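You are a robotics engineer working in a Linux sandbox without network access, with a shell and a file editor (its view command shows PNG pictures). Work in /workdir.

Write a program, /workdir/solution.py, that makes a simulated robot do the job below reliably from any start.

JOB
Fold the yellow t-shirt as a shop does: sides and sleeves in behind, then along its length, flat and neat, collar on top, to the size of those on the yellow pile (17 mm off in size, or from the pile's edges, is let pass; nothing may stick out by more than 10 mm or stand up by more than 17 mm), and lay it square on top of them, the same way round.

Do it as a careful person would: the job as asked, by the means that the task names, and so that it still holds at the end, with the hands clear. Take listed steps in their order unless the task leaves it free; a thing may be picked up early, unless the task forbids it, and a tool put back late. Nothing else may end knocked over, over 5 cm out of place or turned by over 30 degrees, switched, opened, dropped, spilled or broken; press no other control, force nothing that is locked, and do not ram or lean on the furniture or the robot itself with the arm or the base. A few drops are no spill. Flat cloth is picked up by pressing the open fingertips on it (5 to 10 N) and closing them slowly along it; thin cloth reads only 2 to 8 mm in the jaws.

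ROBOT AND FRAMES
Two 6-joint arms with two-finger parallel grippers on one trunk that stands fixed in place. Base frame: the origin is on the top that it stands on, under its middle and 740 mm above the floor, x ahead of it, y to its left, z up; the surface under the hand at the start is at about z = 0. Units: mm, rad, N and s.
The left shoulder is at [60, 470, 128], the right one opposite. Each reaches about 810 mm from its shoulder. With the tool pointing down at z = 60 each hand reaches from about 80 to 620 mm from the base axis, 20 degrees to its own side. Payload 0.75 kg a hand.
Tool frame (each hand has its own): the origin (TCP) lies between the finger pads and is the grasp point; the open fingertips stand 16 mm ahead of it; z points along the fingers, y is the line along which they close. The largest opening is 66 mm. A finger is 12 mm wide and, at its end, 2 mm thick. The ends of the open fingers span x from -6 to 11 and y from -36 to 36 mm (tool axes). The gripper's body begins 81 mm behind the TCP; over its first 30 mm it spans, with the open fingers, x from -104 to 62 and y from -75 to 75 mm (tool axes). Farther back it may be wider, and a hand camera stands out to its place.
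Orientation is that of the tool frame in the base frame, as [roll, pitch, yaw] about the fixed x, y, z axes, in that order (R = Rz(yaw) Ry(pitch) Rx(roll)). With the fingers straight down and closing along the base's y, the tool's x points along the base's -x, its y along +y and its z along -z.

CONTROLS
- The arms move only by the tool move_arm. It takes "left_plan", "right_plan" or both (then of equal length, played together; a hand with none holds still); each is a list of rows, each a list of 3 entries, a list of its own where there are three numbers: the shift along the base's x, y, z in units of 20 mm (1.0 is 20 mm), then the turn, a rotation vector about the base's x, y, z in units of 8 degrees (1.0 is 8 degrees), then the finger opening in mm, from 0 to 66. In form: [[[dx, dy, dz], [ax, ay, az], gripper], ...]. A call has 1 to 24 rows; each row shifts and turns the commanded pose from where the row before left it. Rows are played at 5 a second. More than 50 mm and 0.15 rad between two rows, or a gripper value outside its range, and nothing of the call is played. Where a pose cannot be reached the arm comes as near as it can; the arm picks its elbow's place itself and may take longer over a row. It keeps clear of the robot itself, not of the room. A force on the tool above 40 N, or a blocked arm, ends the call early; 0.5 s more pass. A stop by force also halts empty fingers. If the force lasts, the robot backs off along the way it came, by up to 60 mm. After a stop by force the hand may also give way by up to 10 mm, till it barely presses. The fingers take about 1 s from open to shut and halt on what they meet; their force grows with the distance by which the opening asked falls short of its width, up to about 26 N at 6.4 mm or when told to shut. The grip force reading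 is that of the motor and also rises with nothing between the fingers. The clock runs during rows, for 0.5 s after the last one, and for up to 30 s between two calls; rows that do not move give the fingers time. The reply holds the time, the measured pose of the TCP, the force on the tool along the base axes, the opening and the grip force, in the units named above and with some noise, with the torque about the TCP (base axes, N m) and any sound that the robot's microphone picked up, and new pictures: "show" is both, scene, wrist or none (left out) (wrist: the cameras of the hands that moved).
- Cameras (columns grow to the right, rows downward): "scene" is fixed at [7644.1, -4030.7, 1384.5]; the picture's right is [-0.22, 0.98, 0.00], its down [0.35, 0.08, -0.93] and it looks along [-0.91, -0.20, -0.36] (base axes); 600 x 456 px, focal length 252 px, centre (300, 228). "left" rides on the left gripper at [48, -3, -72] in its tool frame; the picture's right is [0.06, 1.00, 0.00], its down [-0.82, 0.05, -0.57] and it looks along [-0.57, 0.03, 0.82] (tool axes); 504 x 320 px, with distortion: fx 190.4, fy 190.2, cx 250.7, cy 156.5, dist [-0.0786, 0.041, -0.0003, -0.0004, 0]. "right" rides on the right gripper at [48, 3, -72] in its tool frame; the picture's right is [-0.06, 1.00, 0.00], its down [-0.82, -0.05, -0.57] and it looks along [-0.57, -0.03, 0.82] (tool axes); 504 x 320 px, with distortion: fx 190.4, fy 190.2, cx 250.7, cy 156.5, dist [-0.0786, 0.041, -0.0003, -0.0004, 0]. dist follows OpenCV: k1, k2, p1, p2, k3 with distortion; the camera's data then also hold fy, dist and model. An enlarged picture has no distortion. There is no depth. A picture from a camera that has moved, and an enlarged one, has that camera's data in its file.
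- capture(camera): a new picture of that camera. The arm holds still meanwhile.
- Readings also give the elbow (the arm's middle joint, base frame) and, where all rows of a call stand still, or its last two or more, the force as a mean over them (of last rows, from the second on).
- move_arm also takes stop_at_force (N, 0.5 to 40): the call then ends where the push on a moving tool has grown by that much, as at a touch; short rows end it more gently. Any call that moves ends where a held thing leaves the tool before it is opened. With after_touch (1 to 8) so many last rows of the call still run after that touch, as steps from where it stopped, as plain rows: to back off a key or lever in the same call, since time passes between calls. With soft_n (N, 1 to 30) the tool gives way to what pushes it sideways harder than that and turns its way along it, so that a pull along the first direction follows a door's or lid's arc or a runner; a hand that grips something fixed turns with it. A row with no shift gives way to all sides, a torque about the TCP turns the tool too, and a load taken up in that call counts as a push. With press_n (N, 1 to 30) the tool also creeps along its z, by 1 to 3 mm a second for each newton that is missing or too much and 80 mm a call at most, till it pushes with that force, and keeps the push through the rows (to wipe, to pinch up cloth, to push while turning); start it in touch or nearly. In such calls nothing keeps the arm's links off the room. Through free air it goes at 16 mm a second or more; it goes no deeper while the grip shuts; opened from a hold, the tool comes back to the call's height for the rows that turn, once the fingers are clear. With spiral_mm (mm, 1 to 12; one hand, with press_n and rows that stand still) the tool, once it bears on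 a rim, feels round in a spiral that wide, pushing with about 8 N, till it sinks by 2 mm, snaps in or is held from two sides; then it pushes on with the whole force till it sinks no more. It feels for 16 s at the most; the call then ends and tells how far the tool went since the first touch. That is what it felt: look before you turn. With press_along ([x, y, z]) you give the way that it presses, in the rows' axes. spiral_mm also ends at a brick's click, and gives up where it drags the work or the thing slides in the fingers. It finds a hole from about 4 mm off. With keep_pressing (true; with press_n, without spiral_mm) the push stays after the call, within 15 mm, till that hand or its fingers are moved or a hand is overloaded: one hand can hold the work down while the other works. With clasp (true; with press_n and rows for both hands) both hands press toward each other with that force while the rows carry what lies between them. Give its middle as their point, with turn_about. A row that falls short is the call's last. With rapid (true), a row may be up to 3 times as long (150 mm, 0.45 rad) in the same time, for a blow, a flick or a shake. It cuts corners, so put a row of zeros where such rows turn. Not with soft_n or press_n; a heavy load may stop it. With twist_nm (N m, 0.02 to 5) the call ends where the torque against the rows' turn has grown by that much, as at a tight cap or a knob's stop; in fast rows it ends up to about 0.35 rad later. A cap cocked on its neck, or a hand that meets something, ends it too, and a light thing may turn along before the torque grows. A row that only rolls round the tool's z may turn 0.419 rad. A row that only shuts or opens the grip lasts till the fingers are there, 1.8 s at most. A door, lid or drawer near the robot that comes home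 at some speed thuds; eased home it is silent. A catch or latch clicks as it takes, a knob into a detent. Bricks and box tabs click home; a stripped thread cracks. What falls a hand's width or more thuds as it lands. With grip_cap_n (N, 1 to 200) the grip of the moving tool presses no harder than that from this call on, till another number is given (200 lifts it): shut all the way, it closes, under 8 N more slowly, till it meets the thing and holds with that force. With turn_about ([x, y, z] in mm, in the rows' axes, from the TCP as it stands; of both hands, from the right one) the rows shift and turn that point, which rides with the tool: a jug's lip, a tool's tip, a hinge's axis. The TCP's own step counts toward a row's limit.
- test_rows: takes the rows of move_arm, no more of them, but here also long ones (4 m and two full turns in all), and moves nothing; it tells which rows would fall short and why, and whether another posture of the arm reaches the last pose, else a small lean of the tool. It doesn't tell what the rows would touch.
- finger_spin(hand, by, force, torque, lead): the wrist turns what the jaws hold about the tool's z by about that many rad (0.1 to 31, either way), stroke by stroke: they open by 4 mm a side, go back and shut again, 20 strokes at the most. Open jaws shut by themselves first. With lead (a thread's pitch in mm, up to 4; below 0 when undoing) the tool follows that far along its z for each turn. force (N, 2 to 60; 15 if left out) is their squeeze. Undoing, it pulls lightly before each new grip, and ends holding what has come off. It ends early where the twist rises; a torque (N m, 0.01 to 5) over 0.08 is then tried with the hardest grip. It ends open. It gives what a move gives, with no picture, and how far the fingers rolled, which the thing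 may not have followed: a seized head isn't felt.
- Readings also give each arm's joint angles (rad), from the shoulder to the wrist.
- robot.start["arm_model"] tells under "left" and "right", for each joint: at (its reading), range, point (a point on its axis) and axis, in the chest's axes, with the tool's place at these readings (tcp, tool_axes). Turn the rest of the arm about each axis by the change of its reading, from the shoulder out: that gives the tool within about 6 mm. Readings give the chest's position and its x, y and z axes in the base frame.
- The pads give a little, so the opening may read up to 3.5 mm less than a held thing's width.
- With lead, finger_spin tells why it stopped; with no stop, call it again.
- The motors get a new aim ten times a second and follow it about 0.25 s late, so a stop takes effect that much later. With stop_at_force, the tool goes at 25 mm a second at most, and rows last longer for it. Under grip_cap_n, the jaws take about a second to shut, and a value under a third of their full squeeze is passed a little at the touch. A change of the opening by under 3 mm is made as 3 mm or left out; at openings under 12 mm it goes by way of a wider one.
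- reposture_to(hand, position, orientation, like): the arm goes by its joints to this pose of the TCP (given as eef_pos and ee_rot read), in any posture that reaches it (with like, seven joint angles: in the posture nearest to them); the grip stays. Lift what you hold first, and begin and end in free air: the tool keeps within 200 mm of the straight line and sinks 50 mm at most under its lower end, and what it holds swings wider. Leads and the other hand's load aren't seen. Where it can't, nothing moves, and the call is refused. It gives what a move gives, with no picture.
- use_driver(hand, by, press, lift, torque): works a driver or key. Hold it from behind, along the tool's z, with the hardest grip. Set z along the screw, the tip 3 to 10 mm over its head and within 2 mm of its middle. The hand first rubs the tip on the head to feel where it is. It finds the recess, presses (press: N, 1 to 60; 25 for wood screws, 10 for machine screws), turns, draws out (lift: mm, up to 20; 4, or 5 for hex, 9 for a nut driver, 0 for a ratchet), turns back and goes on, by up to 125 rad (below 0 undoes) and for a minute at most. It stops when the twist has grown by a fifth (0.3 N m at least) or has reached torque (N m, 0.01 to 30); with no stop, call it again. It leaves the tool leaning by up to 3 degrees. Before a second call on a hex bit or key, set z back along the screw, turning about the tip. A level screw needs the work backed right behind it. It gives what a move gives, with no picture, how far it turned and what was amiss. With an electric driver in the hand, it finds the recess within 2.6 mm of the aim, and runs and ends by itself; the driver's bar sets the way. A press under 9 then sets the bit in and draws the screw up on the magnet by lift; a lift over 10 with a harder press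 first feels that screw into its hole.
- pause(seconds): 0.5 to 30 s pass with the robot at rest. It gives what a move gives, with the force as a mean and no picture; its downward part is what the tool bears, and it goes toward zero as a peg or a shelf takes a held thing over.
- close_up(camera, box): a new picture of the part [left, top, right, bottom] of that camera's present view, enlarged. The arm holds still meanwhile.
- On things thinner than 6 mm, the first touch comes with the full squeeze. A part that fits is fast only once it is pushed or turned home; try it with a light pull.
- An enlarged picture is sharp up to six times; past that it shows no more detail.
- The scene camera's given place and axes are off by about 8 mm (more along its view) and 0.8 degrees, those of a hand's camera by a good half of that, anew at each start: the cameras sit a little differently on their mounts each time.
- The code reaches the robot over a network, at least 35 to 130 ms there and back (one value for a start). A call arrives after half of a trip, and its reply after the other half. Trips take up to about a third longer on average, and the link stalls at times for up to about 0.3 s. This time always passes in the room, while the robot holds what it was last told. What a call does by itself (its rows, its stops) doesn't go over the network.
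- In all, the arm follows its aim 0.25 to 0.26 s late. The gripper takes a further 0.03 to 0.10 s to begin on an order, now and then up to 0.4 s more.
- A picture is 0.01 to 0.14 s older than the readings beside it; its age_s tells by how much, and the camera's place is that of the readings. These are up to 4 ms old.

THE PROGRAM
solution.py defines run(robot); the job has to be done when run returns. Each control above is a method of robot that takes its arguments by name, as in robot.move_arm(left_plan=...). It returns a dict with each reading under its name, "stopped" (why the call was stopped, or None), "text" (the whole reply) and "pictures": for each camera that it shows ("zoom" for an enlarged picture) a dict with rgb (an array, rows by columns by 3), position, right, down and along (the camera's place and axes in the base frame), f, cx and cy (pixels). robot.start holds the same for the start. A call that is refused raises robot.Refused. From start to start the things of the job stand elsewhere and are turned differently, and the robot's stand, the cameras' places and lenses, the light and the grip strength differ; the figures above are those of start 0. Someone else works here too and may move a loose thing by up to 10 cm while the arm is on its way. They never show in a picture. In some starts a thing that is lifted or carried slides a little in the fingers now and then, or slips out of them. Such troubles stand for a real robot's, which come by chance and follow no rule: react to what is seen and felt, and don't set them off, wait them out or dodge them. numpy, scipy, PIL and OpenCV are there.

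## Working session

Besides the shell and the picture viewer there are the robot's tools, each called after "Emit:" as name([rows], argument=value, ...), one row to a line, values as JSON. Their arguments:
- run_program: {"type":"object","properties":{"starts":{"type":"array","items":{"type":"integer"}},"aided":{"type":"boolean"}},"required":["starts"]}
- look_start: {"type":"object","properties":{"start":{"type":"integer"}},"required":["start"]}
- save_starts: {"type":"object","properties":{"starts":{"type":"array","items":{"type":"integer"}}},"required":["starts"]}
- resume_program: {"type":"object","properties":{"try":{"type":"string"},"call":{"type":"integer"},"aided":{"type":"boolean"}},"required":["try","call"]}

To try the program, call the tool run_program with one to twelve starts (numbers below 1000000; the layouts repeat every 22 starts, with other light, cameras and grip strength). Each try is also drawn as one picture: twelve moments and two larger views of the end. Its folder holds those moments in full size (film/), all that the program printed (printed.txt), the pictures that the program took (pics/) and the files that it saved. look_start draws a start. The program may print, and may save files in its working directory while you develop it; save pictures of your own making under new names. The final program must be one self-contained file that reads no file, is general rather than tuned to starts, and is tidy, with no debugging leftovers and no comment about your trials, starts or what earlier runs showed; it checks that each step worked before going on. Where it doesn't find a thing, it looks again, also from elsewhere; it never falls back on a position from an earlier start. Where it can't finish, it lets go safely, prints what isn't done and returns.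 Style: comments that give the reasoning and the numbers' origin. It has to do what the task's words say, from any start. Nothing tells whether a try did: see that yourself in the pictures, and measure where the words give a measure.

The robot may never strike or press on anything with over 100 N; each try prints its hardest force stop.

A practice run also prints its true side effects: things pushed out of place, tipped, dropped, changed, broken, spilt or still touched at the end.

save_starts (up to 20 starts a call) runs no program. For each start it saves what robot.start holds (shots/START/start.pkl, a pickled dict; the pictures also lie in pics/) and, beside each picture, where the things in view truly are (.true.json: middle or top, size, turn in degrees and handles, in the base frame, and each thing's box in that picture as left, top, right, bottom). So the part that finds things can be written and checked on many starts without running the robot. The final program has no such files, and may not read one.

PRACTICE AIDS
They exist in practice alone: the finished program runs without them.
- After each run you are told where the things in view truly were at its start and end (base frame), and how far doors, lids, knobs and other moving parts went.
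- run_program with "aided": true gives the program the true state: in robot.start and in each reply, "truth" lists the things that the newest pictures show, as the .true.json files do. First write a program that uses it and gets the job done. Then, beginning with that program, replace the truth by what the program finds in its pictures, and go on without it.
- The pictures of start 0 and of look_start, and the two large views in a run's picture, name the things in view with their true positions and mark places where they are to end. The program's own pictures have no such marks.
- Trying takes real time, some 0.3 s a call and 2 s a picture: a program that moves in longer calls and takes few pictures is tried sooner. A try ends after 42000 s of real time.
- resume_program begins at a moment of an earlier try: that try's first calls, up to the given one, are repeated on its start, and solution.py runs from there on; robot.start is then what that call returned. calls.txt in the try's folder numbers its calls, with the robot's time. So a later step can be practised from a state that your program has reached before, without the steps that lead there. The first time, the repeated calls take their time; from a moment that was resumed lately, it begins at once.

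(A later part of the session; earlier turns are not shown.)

View /tmp/a.png

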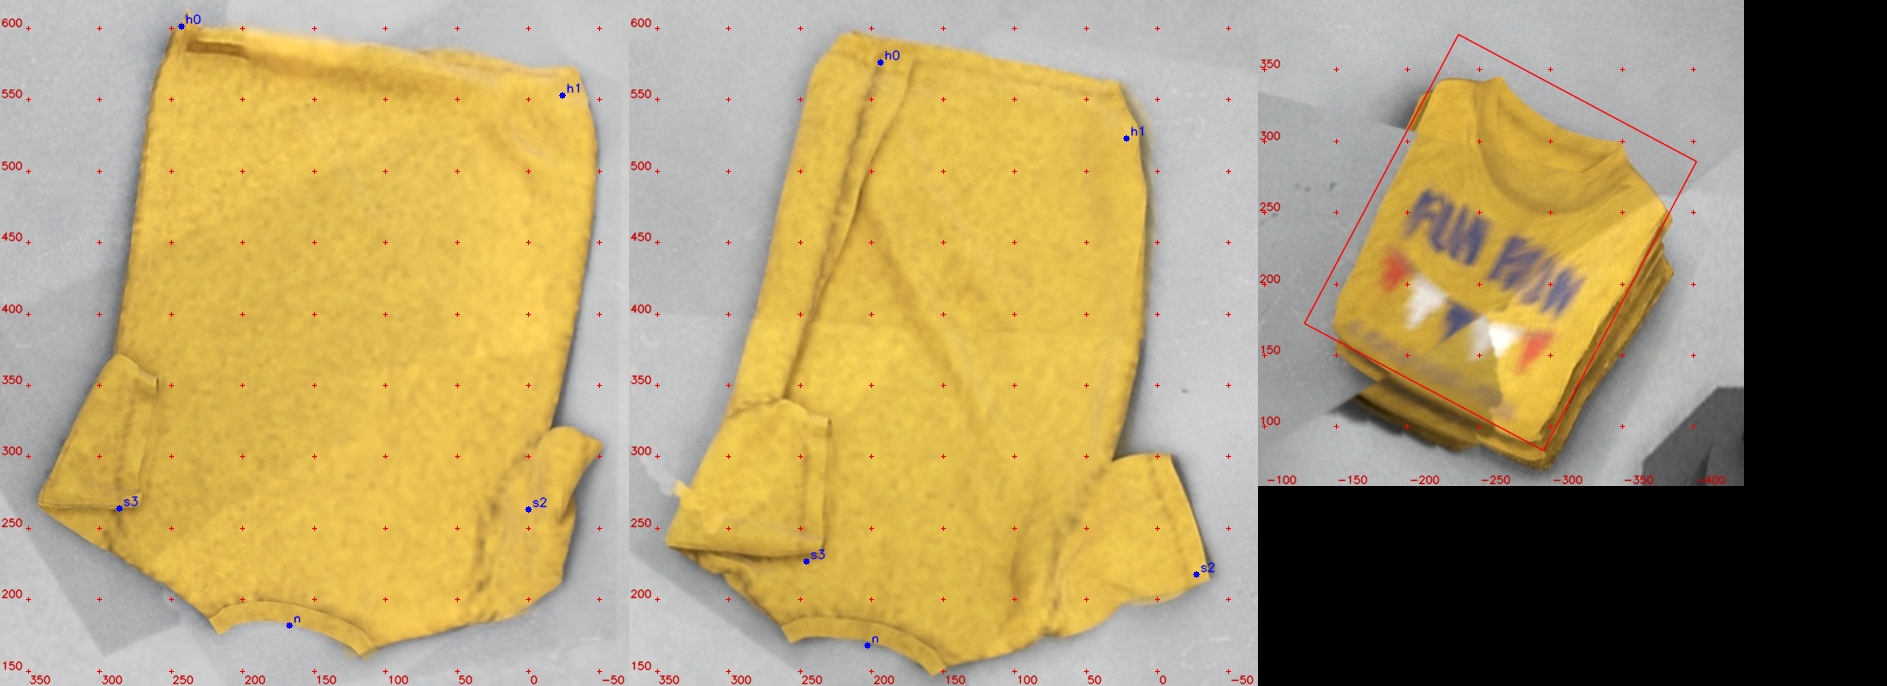

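```bash
cd /workdir; ls; ls dev; wc -l dev/*.py; cat dev/build.sh; cat dev/p0_dev.py dev/p1_core.py
```

```text
dev
pics
runs
shots
solution.py
start0
build.sh
e1.py
e2.py
e3.py
e4.py
e5.py
e6.py
e7.py
fake.py
fitk.py
fk.py
k13.py
keys.py
lib0.py
lib1.py
mont.py
off.py
old_p1_core.txt
p0_dev.py
p1_core.py
p2_see.py
sfm.py
t1.py
t2.py
t3.py
t4.py
t5.py
t6.py
t7.py
t8.py
x.py
   24 dev/e1.py
   26 dev/e2.py
   19 dev/e3.py
   66 dev/e4.py
   30 dev/e5.py
   22 dev/e6.py
   32 dev/e7.py
   56 dev/fake.py
   38 dev/fitk.py
    3 dev/fk.py
    4 dev/k13.py
    5 dev/keys.py
   93 dev/lib0.py
   69 dev/lib1.py
   16 dev/mont.py
   43 dev/off.py
   35 dev/p0_dev.py
  490 dev/p1_core.py
  131 dev/p2_see.py
   94 dev/sfm.py
   15 dev/t1.py
   16 dev/t2.py
    7 dev/t3.py
   11 dev/t4.py
   31 dev/t5.py
    8 dev/t6.py
   25 dev/t7.py
   13 dev/t8.py
  105 dev/x.py
 1527 total
#!/bin/bash
cd /workdir/dev; cat p0_dev.py p[1-8]_*.py "$@" > ../solution.py; python3 -m py_compile ../solution.py; rm -rf ../__pycache__
import pickle, time
_LOG = []; _T0 = time.time(); _OUT = []
def NOTE(*a):
    import numpy as np
    with np.printoptions(suppress=True, linewidth=200, precision=2):
        _OUT.append(" ".join(str(x) for x in a))
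def TRACE(arms, control, arguments, reply):
    import numpy as np
    r = arms.reading
    _LOG.append((control, {k: v for k, v in arguments.items()}, {k: v for k, v in reply.items() if k != "pictures"}))
    if control in ("capture", "close_up"): return
    s = f"#{len(_LOG)} t={r['time_s']} wall={time.time()-_T0:.0f} " + ",".join(k for k in arguments if "plan" not in k)
    for h in ("left", "right"):
        if h + "_plan" in arguments:
            s += f" |{h[0]} n={len(arguments[h+'_plan'])} {arms.tip(h).round(1)} e={(arms.read_pose(h)[0]-forward(h,arms.goal[h])[0]).round(0)} w={r[h+'_width']} Fz={r[h+'_wrist_force'][2]}"
    if reply.get("stopped"): s += " STOPPED " + str(reply["stopped"])[:70]
    s += "".join(" SHORT " + str(v) for k, v in reply.items() if "out of reach" in k)
    NOTE(s)
_KEEP = {}
def KEEP(name, x): _KEEP[name] = x
def SHOW(name, rgb):
    import cv2, numpy as np
    cv2.imwrite(f"v_{name}.jpg", np.ascontiguousarray(np.clip(rgb, 0, 255).astype(np.uint8)[..., ::-1]), [1, 93])
def PACK(x):
    if isinstance(x, (list, tuple)): return [PACK(y) for y in x]
    if isinstance(x, dict): return {k: PACK(v) for k, v in x.items()}
    if type(x).__name__ == "View": return {"__view__": dict(x.__dict__)}
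    return x
def DUMP():
    open("log.txt", "w").write("\n".join(_OUT) + "\n")
    pickle.dump((_LOG, PACK(_KEEP)), open("log.pkl", "wb"))
def TRUTH(arms, name="yellow t-shirt"):
    for c, a, r in _LOG[::-1]:
        t = [x for x in r.get("truth") or [] if x["name"] == name]
        if t: return max(t, key=lambda x: x["centre"][2])
import itertools
import math

import cv2
import numpy as np
from scipy import ndimage
from scipy.spatial.transform import Rotation

# ---------------------------------------------------------------------------
# Kinematics.  Lengths and joint ranges are those of robot.start["arm_model"]:
# an upper arm of 300 mm with a 60 mm crank, a forearm of 300 mm and 200 mm
# from the spherical wrist to the TCP.
# ---------------------------------------------------------------------------
HANDS = ("left", "right")
SHOULDER = {"left": np.array([60., 470., 128.]), "right": np.array([60., -470., 128.])}
UPPER, CRANK, FORE, HAND = 300., 60., 300., 200.
# The joint ranges less a margin; the elbow is also kept from stretching out
# and the wrist from its straight, singular place.
Q_MIN = np.array([-2.98, -1.75, 0.50, -2.9, 0.22, -2.95])
Q_MAX = np.array([2.98, 1.16, 3.00, 2.9, 2.12, 2.95])
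WRIST_REACH = 590.   # from the shoulder, with the elbow still bent by 25 degrees
TIP = 16.        # the fingertips stand this far ahead of the TCP
OPEN = 66.
UP = np.array([0., 0., 1.])
rad = math.radians


class Trouble(Exception):
    """A step could not be done; the message tells which."""


def rot_y(a):
    c, s = math.cos(a), math.sin(a)
    return np.array([[c, 0, s], [0, 1, 0], [-s, 0, c]])


def rot_z(a):
    c, s = math.cos(a), math.sin(a)
    return np.array([[c, -s, 0], [s, c, 0], [0, 0, 1]])


def rot(vector):
    return cv2.Rodrigues(np.asarray(vector, float))[0]


def rot_vector(matrix):
    return Rotation.from_matrix(matrix).as_rotvec()


def unit(v):
    v = np.asarray(v, float)
    return v / (np.linalg.norm(v) + 1e-12)


def wrap(a):
    return (a + math.pi) % (2 * math.pi) - math.pi


def heading(v):
    return math.atan2(v[1], v[0])


def towards(a):
    return np.array([math.cos(a), math.sin(a)])


def at(xy, z):
    return np.array([xy[0], xy[1], z], float)


def bearing(hand, p):
    """The direction from a hand's shoulder to a point."""
    return heading(np.asarray(p)[:2] - SHOULDER[hand][:2])


def tool(yaw, lean=0., lean_to=None):
    """Fingers down, closing across `yaw`, their tips swung by `lean` towards `lean_to`."""
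    a = yaw if lean_to is None else lean_to
    return rot(lean * np.array([math.sin(a), -math.cos(a), 0.])) @ rot_z(yaw) @ np.diag([-1., 1., -1.])


def forward(hand, q):
    """TCP, tool axes, elbow and wrist at the six joint angles q."""
    r = rot_z(q[0]) @ rot_y(q[1])
    elbow = SHOULDER[hand] + r @ [CRANK, 0, UPPER]
    r = r @ rot_y(q[2])
    wrist = elbow + FORE * r[:, 2]
    r = r @ rot_z(q[3]) @ rot_y(q[4]) @ rot_z(q[5])
    return wrist + HAND * r[:, 2], r, elbow, wrist


def inverse(hand, p, r):
    """The elbow-up joint angles for a pose; out of reach, the elbow comes out straight."""
    w = np.asarray(p, float) - HAND * r[:, 2] - SHOULDER[hand]
    upper, crank = math.hypot(UPPER, CRANK), math.atan2(CRANK, UPPER)
    c = min(1., max(-1., (w @ w - upper ** 2 - FORE ** 2) / (2 * upper * FORE)))
    bend = math.acos(c)
    q0 = heading(w)
    q1 = math.atan2(math.hypot(w[0], w[1]), w[2]) - math.atan2(FORE * math.sin(bend), upper + FORE * c) - crank
    m = (rot_z(q0) @ rot_y(q1 + bend + crank)).T @ r
    return np.array([q0, q1, bend + crank, math.atan2(m[1, 2], m[0, 2]),
                     math.acos(min(1., max(-1., m[2, 2]))), math.atan2(m[2, 1], -m[2, 0])])


def reachable(hand, p, r):
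    q = inverse(hand, p, r)
    return bool(np.all(q > Q_MIN) and np.all(q < Q_MAX))


def posture(hand, tip, yaw=None, lean=0.):
    """Joint angles that put the fingertips on a point, closing across `yaw`, and the lean that this takes.

    The fingers lean away from the shoulder by at least `lean`, and as much more as the reach asks for.
    """
    d = np.asarray(tip, float) - SHOULDER[hand]
    way, far, long = heading(d), np.linalg.norm(d), HAND + TIP
    sine = (far ** 2 + long ** 2 - WRIST_REACH ** 2) / (2 * long * far)
    lean = max(lean, math.asin(d[2] / far) + math.asin(min(1., max(-1., sine))))
    while True:
        r = tool(way if yaw is None else yaw, lean, way)
        q = inverse(hand, tip - TIP * r[:, 2], r)
        if q[4] < Q_MAX[4] or lean > rad(100):
            return q, (lean if sine < 1 else math.pi)
        lean += q[4] - Q_MAX[4] + 0.002


def lag(q):
    """How far each joint trails its command, and how far it sags under it.

    Measured on slow moves: the friction band is some tenths of a degree, and at the shoulder
    both it and the sag grow with the arm's overhang.
    """
    upper, fore = math.sin(q[1] + math.atan2(CRANK, UPPER)), math.sin(q[1] + q[2])
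    load = upper + 0.6 * fore + 0.13 * math.sin(q[1] + q[2] + q[4])
    return (np.radians([0.2, 0.45 + 0.5 * abs(load), 0.52, 0.2, 0.27, 0.2]),
            np.radians([0, 1.1 * load - 0.64, 0.33, 0, 0, 0]))


def body(hand, q):
    """The arm as balls (x, y, z, radius): links of about 40 mm, and the gripper's wide body."""
    p, r, elbow, wrist = forward(hand, q)
    balls = [(*(elbow + (wrist - elbow) * t), 42) for t in (0, .25, .5, .75, 1)]
    return np.array(balls + [(*(p + r @ c), size) for c, size in (
        ((0, 0, -150), 55), ((0, 40, -100), 45), ((0, -40, -100), 45), ((-70, 0, -105), 42),
        ((45, 0, -85), 28), ((0, 0, -50), 38), ((0, 0, -5), 25))])


def pole_gap(hand, q):
    """Room between the arm and the robot's pole, which stands on the origin and is 45 mm in radius."""
    balls = body(hand, q)
    return (np.hypot(balls[:, 0], balls[:, 1]) - balls[:, 3]).min() - 45


def arm_gap(joints):
    """Room between the two arms."""
    a, b = (body(hand, joints[hand]) for hand in HANDS)
    return (np.linalg.norm(a[:, None, :3] - b[:, :3], axis=2) - a[:, 3:] - b[:, 3]).min()


def other(hand):
    return HANDS[hand == "left"]


# ---------------------------------------------------------------------------
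# The two arms.  Poses given to and got from this class are true ones: the
# joint offsets found by calibrate() are taken into account both ways.
# ---------------------------------------------------------------------------
class Arms:
    def __init__(self, robot):
        self.robot = robot
        self.reading = robot.start
        self.offset = {h: np.zeros(6) for h in HANDS}     # true minus read joint angles
        self.mount = {h: np.zeros(6) for h in HANDS}      # the camera's turn and shift on its mount
        self.aim = {h: self.read_pose(h) for h in HANDS}  # the commanded pose, as it is read
        self.goal = {h: self.read_joints(h) for h in HANDS}   # where the joints are meant to be, as read
        self.way = {h: np.zeros(6) for h in HANDS}        # the side of its friction band that each joint is on
        self.grip = {h: OPEN for h in HANDS}
        self.spot = {}                                    # the last (fingertips, yaw, lean) that glide() went to

    def read_pose(self, hand):
        return (np.array(self.reading[hand + "_eef_pos"], float),
                Rotation.from_euler("xyz", self.reading[hand + "_ee_rot"]).as_matrix())

    def read_joints(self, hand):
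        """Joint angles from the tool's pose, which is read finer than they are."""
        q = inverse(hand, *self.read_pose(hand))
        if q[2] < Q_MIN[2] - 0.1:     # near the stretch the pose tells little about the elbow
            q = np.delete(self.reading[hand + "_joint angles"], 2)
            q = q * ([-1, 1, 1, -1, 1, -1] if hand == "left" else 1)
        return q

    def joints(self, hand):
        return self.goal[hand] + self.offset[hand]

    def tip(self, hand):
        """Where the fingertips are measured to be."""
        p, r = forward(hand, self.read_joints(hand) + self.offset[hand])[:2]
        return p + TIP * r[:, 2]

    def width(self, hand):
        return self.reading[hand + "_width"]

    def call(self, control, **arguments):
        reply = getattr(self.robot, control)(**arguments)
        if "left_eef_pos" in reply:
            self.reading = reply
        TRACE(self, control, arguments, reply)  # DEV
        return reply

    def rows(self, hand, path, openings):
        """The rows for true joint angles, each led by the friction that the joints will meet."""
        here, rows = self.read_joints(hand), []
        for q, opening in zip(path, openings):
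            q = self.goal[hand] = q - self.offset[hand]
            moving = np.abs(q - here) > rad(0.12)
            self.way[hand] = np.where(moving, np.sign(q - here), self.way[hand])
            here = np.where(moving, q, here)
            band, sag = lag(q)
            (p0, r0), (p, r) = self.aim[hand], forward(hand, q + self.way[hand] * band - sag)[:2]
            if abs(opening - self.grip[hand]) >= 1 and np.linalg.norm(p - p0) < 0.35:
                # A row that only moves the fingers waits for them, for seconds if they are hindered.
                p = p0 + [0, 0, 0.3 if p0[2] < p[2] else -0.3]
            rows.append([((p - p0) / 20).round(5).tolist(), (rot_vector(r @ r0.T) / rad(8)).round(5).tolist(),
                         float(opening)])
            self.aim[hand], self.grip[hand] = (p, r), float(opening)
        return rows

    def play(self, paths, grips=None, learn=0., **options):
        """Runs lists of true joint angles, one a row.  Returns False if the arms were stopped short.

        What is left of the error afterwards is put down, by the share `learn`, to the command being
        elsewhere than thought; so `learn` must be 0 where the hand is meant to press on something.
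        """
        count = max(len(p) for p in paths.values())
        openings = {h: np.atleast_1d((grips or {}).get(h, self.grip[h])) for h in paths}
        for first in range(0, count, 24):
            steps = range(first, min(first + 24, count))
            plans = {h: self.rows(h, [p[min(i, len(p) - 1)] for i in steps],
                                  [openings[h][min(i, len(openings[h]) - 1)] for i in steps])
                     for h, p in paths.items()}
            rapid = any(np.linalg.norm(row[0]) > 2.48 or np.linalg.norm(row[1]) > 1.06   # a plain row's limits
                        for plan in plans.values() for row in plan)
            reply = self.call("move_arm", **{h + "_plan": plans[h] for h in plans}, **options,
                              **({"rapid": True} if rapid else {}))
            if reply["stopped"] or any("out of reach" in key for key in reply):
                for hand in paths:
                    self.aim[hand], self.goal[hand] = self.read_pose(hand), self.read_joints(hand)
                return False
        for hand in paths:
            (p, r), (p1, r1) = forward(hand, self.goal[hand])[:2], self.read_pose(hand)
            self.aim[hand] = (self.aim[hand][0] + learn * np.clip(p1 - p, -15, 15),
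                              rot(learn * rot_vector(r1 @ r.T)) @ self.aim[hand][1])
        return True

    def clear(self, goals, room=25):
        """Whether a swing to these joint angles keeps off the pole, the other arm and what lies on the table."""
        starts = {h: self.joints(h) for h in HANDS}
        floor = {h: min(forward(h, starts[h])[0][2], forward(h, goals[h])[0][2], 170) - 25 for h in goals}
        for t in np.linspace(0, 1, 12)[1:]:
            joints = {h: starts[h] + t * (goals.get(h, starts[h]) - starts[h]) for h in HANDS}
            if arm_gap(joints) < room or any(pole_gap(h, joints[h]) < room / 2
                                             or forward(h, joints[h])[0][2] < floor[h] for h in goals):
                return False
        return True

    def follow(self, curves, step, turn, rest=0, grips=None, **options):
        """Plays finely sampled joint curves of equal length, in even rows of at most `step` mm and `turn` rad."""
        spans = []
        for hand, curve in curves.items():
            poses = [forward(hand, q)[:2] for q in curve]
            spans.append([max(np.linalg.norm(b[0] - a[0]) / step,
                              math.acos(min(1., (np.trace(b[1] @ a[1].T) - 1) / 2)) / turn)
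                          for a, b in zip(poses, poses[1:])])
        done = np.r_[0, np.cumsum(np.max(spans, axis=0) + 1e-9)]
        marks = np.linspace(0, done[-1], math.ceil(done[-1]) + 1)[1:]
        marks = np.r_[marks, [done[-1]] * rest]
        return self.play({h: np.stack([np.interp(marks, done, joint) for joint in np.transpose(c)], 1)
                          for h, c in curves.items()}, grips, **options)

    def swing(self, goals, step=100., turn=0.33, **options):
        """Goes to true joint angles along a straight line in joint space."""
        return self.follow({h: np.linspace(self.joints(h), q, 24) for h, q in goals.items()}, step, turn, **options)

    def glide(self, *spots, step=36., turn=0.11, **options):
        """Takes the fingertips along straight lines.  Each spot maps hands to (point, yaw, least lean)."""
        curves = {h: [self.joints(h)] for h in spots[0]}
        for spot in spots:
            count = 2 + int(max(np.linalg.norm(np.subtract(spot[h][0], self.spot[h][0])) for h in spot) / 15)
            for h, (point, yaw, lean) in spot.items():
                start, end = np.hstack(self.spot[h]), np.r_[point, self.spot[h][1] + wrap(yaw - self.spot[h][1]), lean]
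                curves[h] += [posture(h, s[:3], s[3], s[4])[0] for s in np.linspace(start, end, count)[1:]]
                self.spot[h] = end[:3], end[3], lean
        if self.follow(curves, step, turn, **options):
            return True
        for h in curves:
            self.spot[h] = (self.tip(h), *self.spot[h][1:])
        return False

    def fingers(self, openings, rows=1, **options):
        """Changes the openings evenly over so many rows, with the arms at rest."""
        grips = {h: np.linspace(self.grip[h], g, rows + 1)[1:] for h, g in openings.items()}
        return self.play({h: [self.joints(h)] * rows for h in openings}, grips, **options)

    def view(self, hand, box=None):
        if box is None:
            return View(self, hand, self.call("capture", camera=hand)["pictures"][hand])
        return View(self, hand, self.call("close_up", camera=hand, box=[int(b) for b in box])["pictures"]["zoom"])


class View:
    """A hand camera's picture, with the joint angles that it was taken at."""

    def __init__(self, arms, hand, picture):
        self.hand, self.rgb = hand, np.asarray(picture["rgb"])
        self.offset, self.mount = arms.offset[hand], arms.mount[hand]    # shared: calibrate() fills them in
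        self.joints = arms.read_joints(hand)
        self.k = np.array([[picture["f"], 0, picture["cx"] - .5],
                           [0, picture.get("fy", picture["f"]), picture["cy"] - .5], [0, 0, 1]])
        self.dist = np.array(picture.get("dist", np.zeros(5)), float)
        p, r = arms.read_pose(hand)
        axes = Rotation.from_matrix(np.array([picture[a] for a in ("right", "down", "along")]).T).as_matrix()
        self.seat = r.T @ (np.array(picture["position"]) - p), r.T @ axes

    def camera(self, errors=None):
        """The camera's true place and axes."""
        offset, mount = (self.offset, self.mount) if errors is None else (errors[:6], errors[6:])
        p, r = forward(self.hand, self.joints + offset)[:2]
        return p + r @ (self.seat[0] + 1000 * mount[3:]), r @ rot(mount[:3]) @ self.seat[1]

    def rays(self, pixels):
        """Unit rays in the camera's axes."""
        n = cv2.undistortPointsIter(np.asarray(pixels, float).reshape(-1, 1, 2), self.k, self.dist,
                                    None, None, (3, 20, 1e-6))[:, 0]
        n = np.c_[n, np.ones(len(n))]
        return n / np.linalg.norm(n, axis=1, keepdims=True)

    def project(self, points):
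        """Pixels of points in the base frame; those behind the camera land outside the picture."""
        c, r = self.camera()
        v = (np.asarray(points, np.float32) - c.astype(np.float32)) @ r.astype(np.float32)
        n = v[..., :2] / np.maximum(v[..., 2:], 1e-3)
        r2 = np.minimum((n * n).sum(-1, keepdims=True), 9)
        n = n * (1 + self.dist[0] * r2 + self.dist[1] * r2 * r2)
        return np.clip(n * np.diag(self.k)[:2] + self.k[:2, 2], -99, 999).astype(np.float32)

    def free(self):
        """The pixels that the hand's own open fingers don't hide."""
        columns, rows = np.meshgrid(np.arange(0, self.rgb.shape[1], 4) + 1.5, np.arange(0, self.rgb.shape[0], 4) + 1.5)
        d = self.rays(np.c_[columns.ravel(), rows.ravel()]) @ (rot(self.mount[:3]) @ self.seat[1]).T
        eye = self.seat[0] + 1000 * self.mount[3:]
        # Each finger is a wedge: where a ray crosses the planes |y| = const of the finger,
        # it must pass ahead of the tip or beside the finger's flank, which widens backwards.
        hidden = np.zeros(len(d), bool)
        for y in (28, 33, 38, 46, 56, 68):
            t = (np.sign(d[:, 1]) * y - eye[1]) / np.where(np.abs(d[:, 1]) < 1e-6, 1e-6, d[:, 1])
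            x, z = eye[0] + t * d[:, 0], eye[2] + t * d[:, 2]
            back = TIP - z
            hidden |= (back > max(-8, 2.2 * (y - 42))) & (x < 14 + 0.16 * back)
        hidden = cv2.resize(hidden.reshape(rows.shape).astype(np.uint8), None, fx=4, fy=4, interpolation=cv2.INTER_NEAREST)
        return hidden[:self.rgb.shape[0], :self.rgb.shape[1]] == 0


# ---------------------------------------------------------------------------
# Calibration.  The readings come from the motors, and each joint truly stands
# up to a few degrees from its reading.  These offsets and the cameras' seats
# are found by a bundle adjustment over pictures of the room.
# ---------------------------------------------------------------------------
def find_tracks(views):
    """Lists of (view, unit ray) for room features that several views show."""
    sift = cv2.SIFT_create(nfeatures=1500, contrastThreshold=0.01)
    rays, codes = [], []
    for view in views:
        grey = cv2.resize(cv2.cvtColor(view.rgb, cv2.COLOR_RGB2GRAY), None, fx=2, fy=2, interpolation=cv2.INTER_CUBIC)
        points, code = sift.detectAndCompute(grey, cv2.resize(view.free().astype(np.uint8), None, fx=2, fy=2))
        if len(points) < 2:
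            points, code = [cv2.KeyPoint(0, 0, 1)] * 2, np.ones((2, 128), np.float32)
        # Back to the small picture's pixels; SIFT's own doubling adds a quarter of a large one.
        rays.append(view.rays(np.array([p.pt for p in points]) / 2 - 0.375))
        codes.append(np.sqrt(code / (code.sum(1, keepdims=True) + 1e-6)))
    cameras = [view.camera() for view in views]
    parent = {}

    def root(key):
        while parent.setdefault(key, key) != key:
            key = parent[key]
        return key

    for i, (ci, ri) in enumerate(cameras):
        for j, (cj, rj) in enumerate(cameras[:i]):
            # The uncalibrated poses are good to some 8 degrees, which already rules out most pairings.
            gap = np.abs((rays[i] @ ri.T) @ np.cross(unit(ci - cj), rays[j] @ rj.T).T)
            cost = np.where(gap < 0.15, 2 - 2 * codes[i] @ codes[j].T, 2)
            best = cost.argmin(1)
            two = np.partition(cost, 1, axis=1)
            a = np.flatnonzero((two[:, 0] < 0.6 * two[:, 1]) & (two[:, 0] < 0.3))
            if len(a) < 12:
                continue
            b = best[a]
            _, good = cv2.findEssentialMat(rays[i][a, :2] / rays[i][a, 2:], rays[j][b, :2] / rays[j][b, 2:],
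                                           np.eye(3), cv2.RANSAC, 0.99, 0.004)
            if good is not None and good.sum() >= 10:
                for x, y in zip(a[good[:, 0] > 0], b[good[:, 0] > 0]):
                    parent[root((i, x))] = root((j, y))
    groups = {}
    for key in list(parent):
        groups.setdefault(root(key), []).append(key)
    return [[(i, rays[i][x]) for i, x in group] for group in groups.values()
            if len({i for i, _ in group}) == len(group) >= 3]


def calibrate(arms, views):
    """Sets the arms' offsets.  Returns how many sightings agree with them, for each hand."""
    tracks = find_tracks(views)
    if len(tracks) < 30:
        return dict.fromkeys(HANDS, 0)
    seen_by = np.array([i for t in tracks for i, _ in t])
    seen = np.array([ray for t in tracks for _, ray in t])
    point = np.repeat(np.arange(len(tracks)), [len(t) for t in tracks])
    side = np.array([HANDS.index(v.hand) for v in views])[seen_by]
    # A point is a direction from its first view and an inverse distance, so far walls do no harm.
    first = [views[t[0][0]].camera() for t in tracks]
    anchor = np.array([c for c, _ in first])
    ahead = np.array([r @ t[0][1] for (_, r), t in zip(first, tracks)])
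    across = np.cross(ahead, [.3, .2, .9])
    across /= np.linalg.norm(across, axis=1, keepdims=True)
    third = np.cross(ahead, across)

    def place(errors):
        cameras = [v.camera(errors[HANDS.index(v.hand)]) for v in views]
        return np.array([c for c, _ in cameras])[seen_by], np.array([r for _, r in cameras])[seen_by]

    def misses(cameras, points):
        d = (ahead + points[:, :1] * across + points[:, 1:2] * third)[point]
        d = np.einsum("nji,nj->ni", cameras[1], d + points[point, 2:] * (anchor[point] - cameras[0]) / 1000)
        return (d / np.linalg.norm(d, axis=1, keepdims=True) - seen) * views[0].k[0, 0]

    # Expected sizes (rad, m): joints near the hand are off the most; the mount by 0.5 degrees and 4 mm.
    spread = np.r_[np.radians([1.2, .4, .4, 2.5, 2.5, 2.5]), [rad(.4)] * 3, [.004] * 3]
    prior = np.tile((0.5 / spread) ** 2, 2)
    errors, points = np.zeros((2, 12)), np.tile([0, 0, .7], (len(tracks), 1))
    for sweep in range(26):
        cameras = place(errors)
        miss = misses(cameras, points)
        size = np.linalg.norm(miss, axis=1)
        weight = 1 / (1 + (size / max(.4, 20 * .75 ** sweep)) ** 2)
        by_arm = np.zeros((len(miss), 3, 24))
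        for k, e in enumerate(np.eye(12) * 1e-6):
            by_arm[np.arange(len(miss)), :, 12 * side + k] = (misses(place(errors + e), points) - miss) / 1e-6
        by_point = np.stack([(misses(cameras, points + e) - miss) / 1e-6 for e in np.eye(3) * 1e-6], 2)
        weighed = (by_point * weight[:, None, None]).transpose(0, 2, 1)
        starts = np.flatnonzero(np.diff(point, prepend=-1))
        own = np.linalg.inv(np.add.reduceat(weighed @ by_point, starts) + .3 * np.eye(3))
        mixed = np.add.reduceat(weighed @ by_arm, starts)
        pull = np.add.reduceat(weighed @ miss[:, :, None], starts)
        flat = by_arm.reshape(-1, 24)
        flat_weighed = flat * np.repeat(weight, 3)[:, None]
        normal = flat_weighed.T @ flat - mixed.reshape(-1, 24).T @ (own @ mixed).reshape(-1, 24) + np.diag(prior)
        slope = flat_weighed.T @ miss.ravel() - mixed.reshape(-1, 24).T @ (own @ pull).ravel() + prior * errors.ravel()
        change = -np.linalg.solve(normal, slope) * (sweep > 1)
        errors += change.reshape(2, 12)
        points -= (own @ (pull + mixed @ change[:, None]))[:, :, 0]
        points[:, 2] = np.clip(points[:, 2], .02, 15)
    for k, hand in enumerate(HANDS):
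        arms.offset[hand][:], arms.mount[hand][:] = errors[k, :6], errors[k, 6:]
    NOTE("cal", np.degrees(errors[:, :9]).round(2), (errors[:, 9:] * 1000).round(1), "sd", np.degrees(.3 * np.sqrt(np.diag(np.linalg.inv(normal)))).reshape(2, 12)[:, :6].round(2), "n", len(size), np.median(size))  # DEV
    return {hand: int(((size < 1) & (side == k)).sum()) for k, hand in enumerate(HANDS)}


# The survey, for the left hand (the right one's is its mirror image): TCP, heading and lean of the
# fingers, and the turn about them, in degrees.  In the first five the hand is near the middle, so both
# cameras get to see the same things from the same place, which ties the two waists together.
SURVEY = [((330, 60, 330), 0, 50, 0), ((340, 10, 300), -25, 35, 20), ((360, 40, 260), 25, 35, -15),
          ((320, 60, 250), 0, 15, 0), ((400, 60, 360), 0, 70, 0), ((370, 200, 340), -10, 55, 35),
          ((360, 340, 330), -20, 62, -30), ((300, 380, 400), -50, 45, 0), ((230, 330, 260), -70, 48, -35),
          ((250, 320, 230), -45, 25, 45), ((340, 330, 230), -5, 45, 0), ((350, 190, 300), -30, 45, -25)]


def survey(arms):
    """Takes both hands through the survey, half a round apart, and calibrates from their pictures."""
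    views = []
    for k in range(len(SURVEY)):
        goals = {}
        for hand, sign, shift in (("left", 1, 6), ("right", -1, 11)):
            p, yaw, lean, spin = SURVEY[(k + shift) % len(SURVEY)]
            goals[hand] = inverse(hand, np.multiply(p, [1, sign, 1]),
                                  tool(sign * rad(yaw), rad(lean)) @ rot_z(sign * rad(spin)))
        arms.swing(goals, rest=2)
        views += [arms.view(hand) for hand in HANDS]
    KEEP("survey", views)  # DEV
    return calibrate(arms, views)
```

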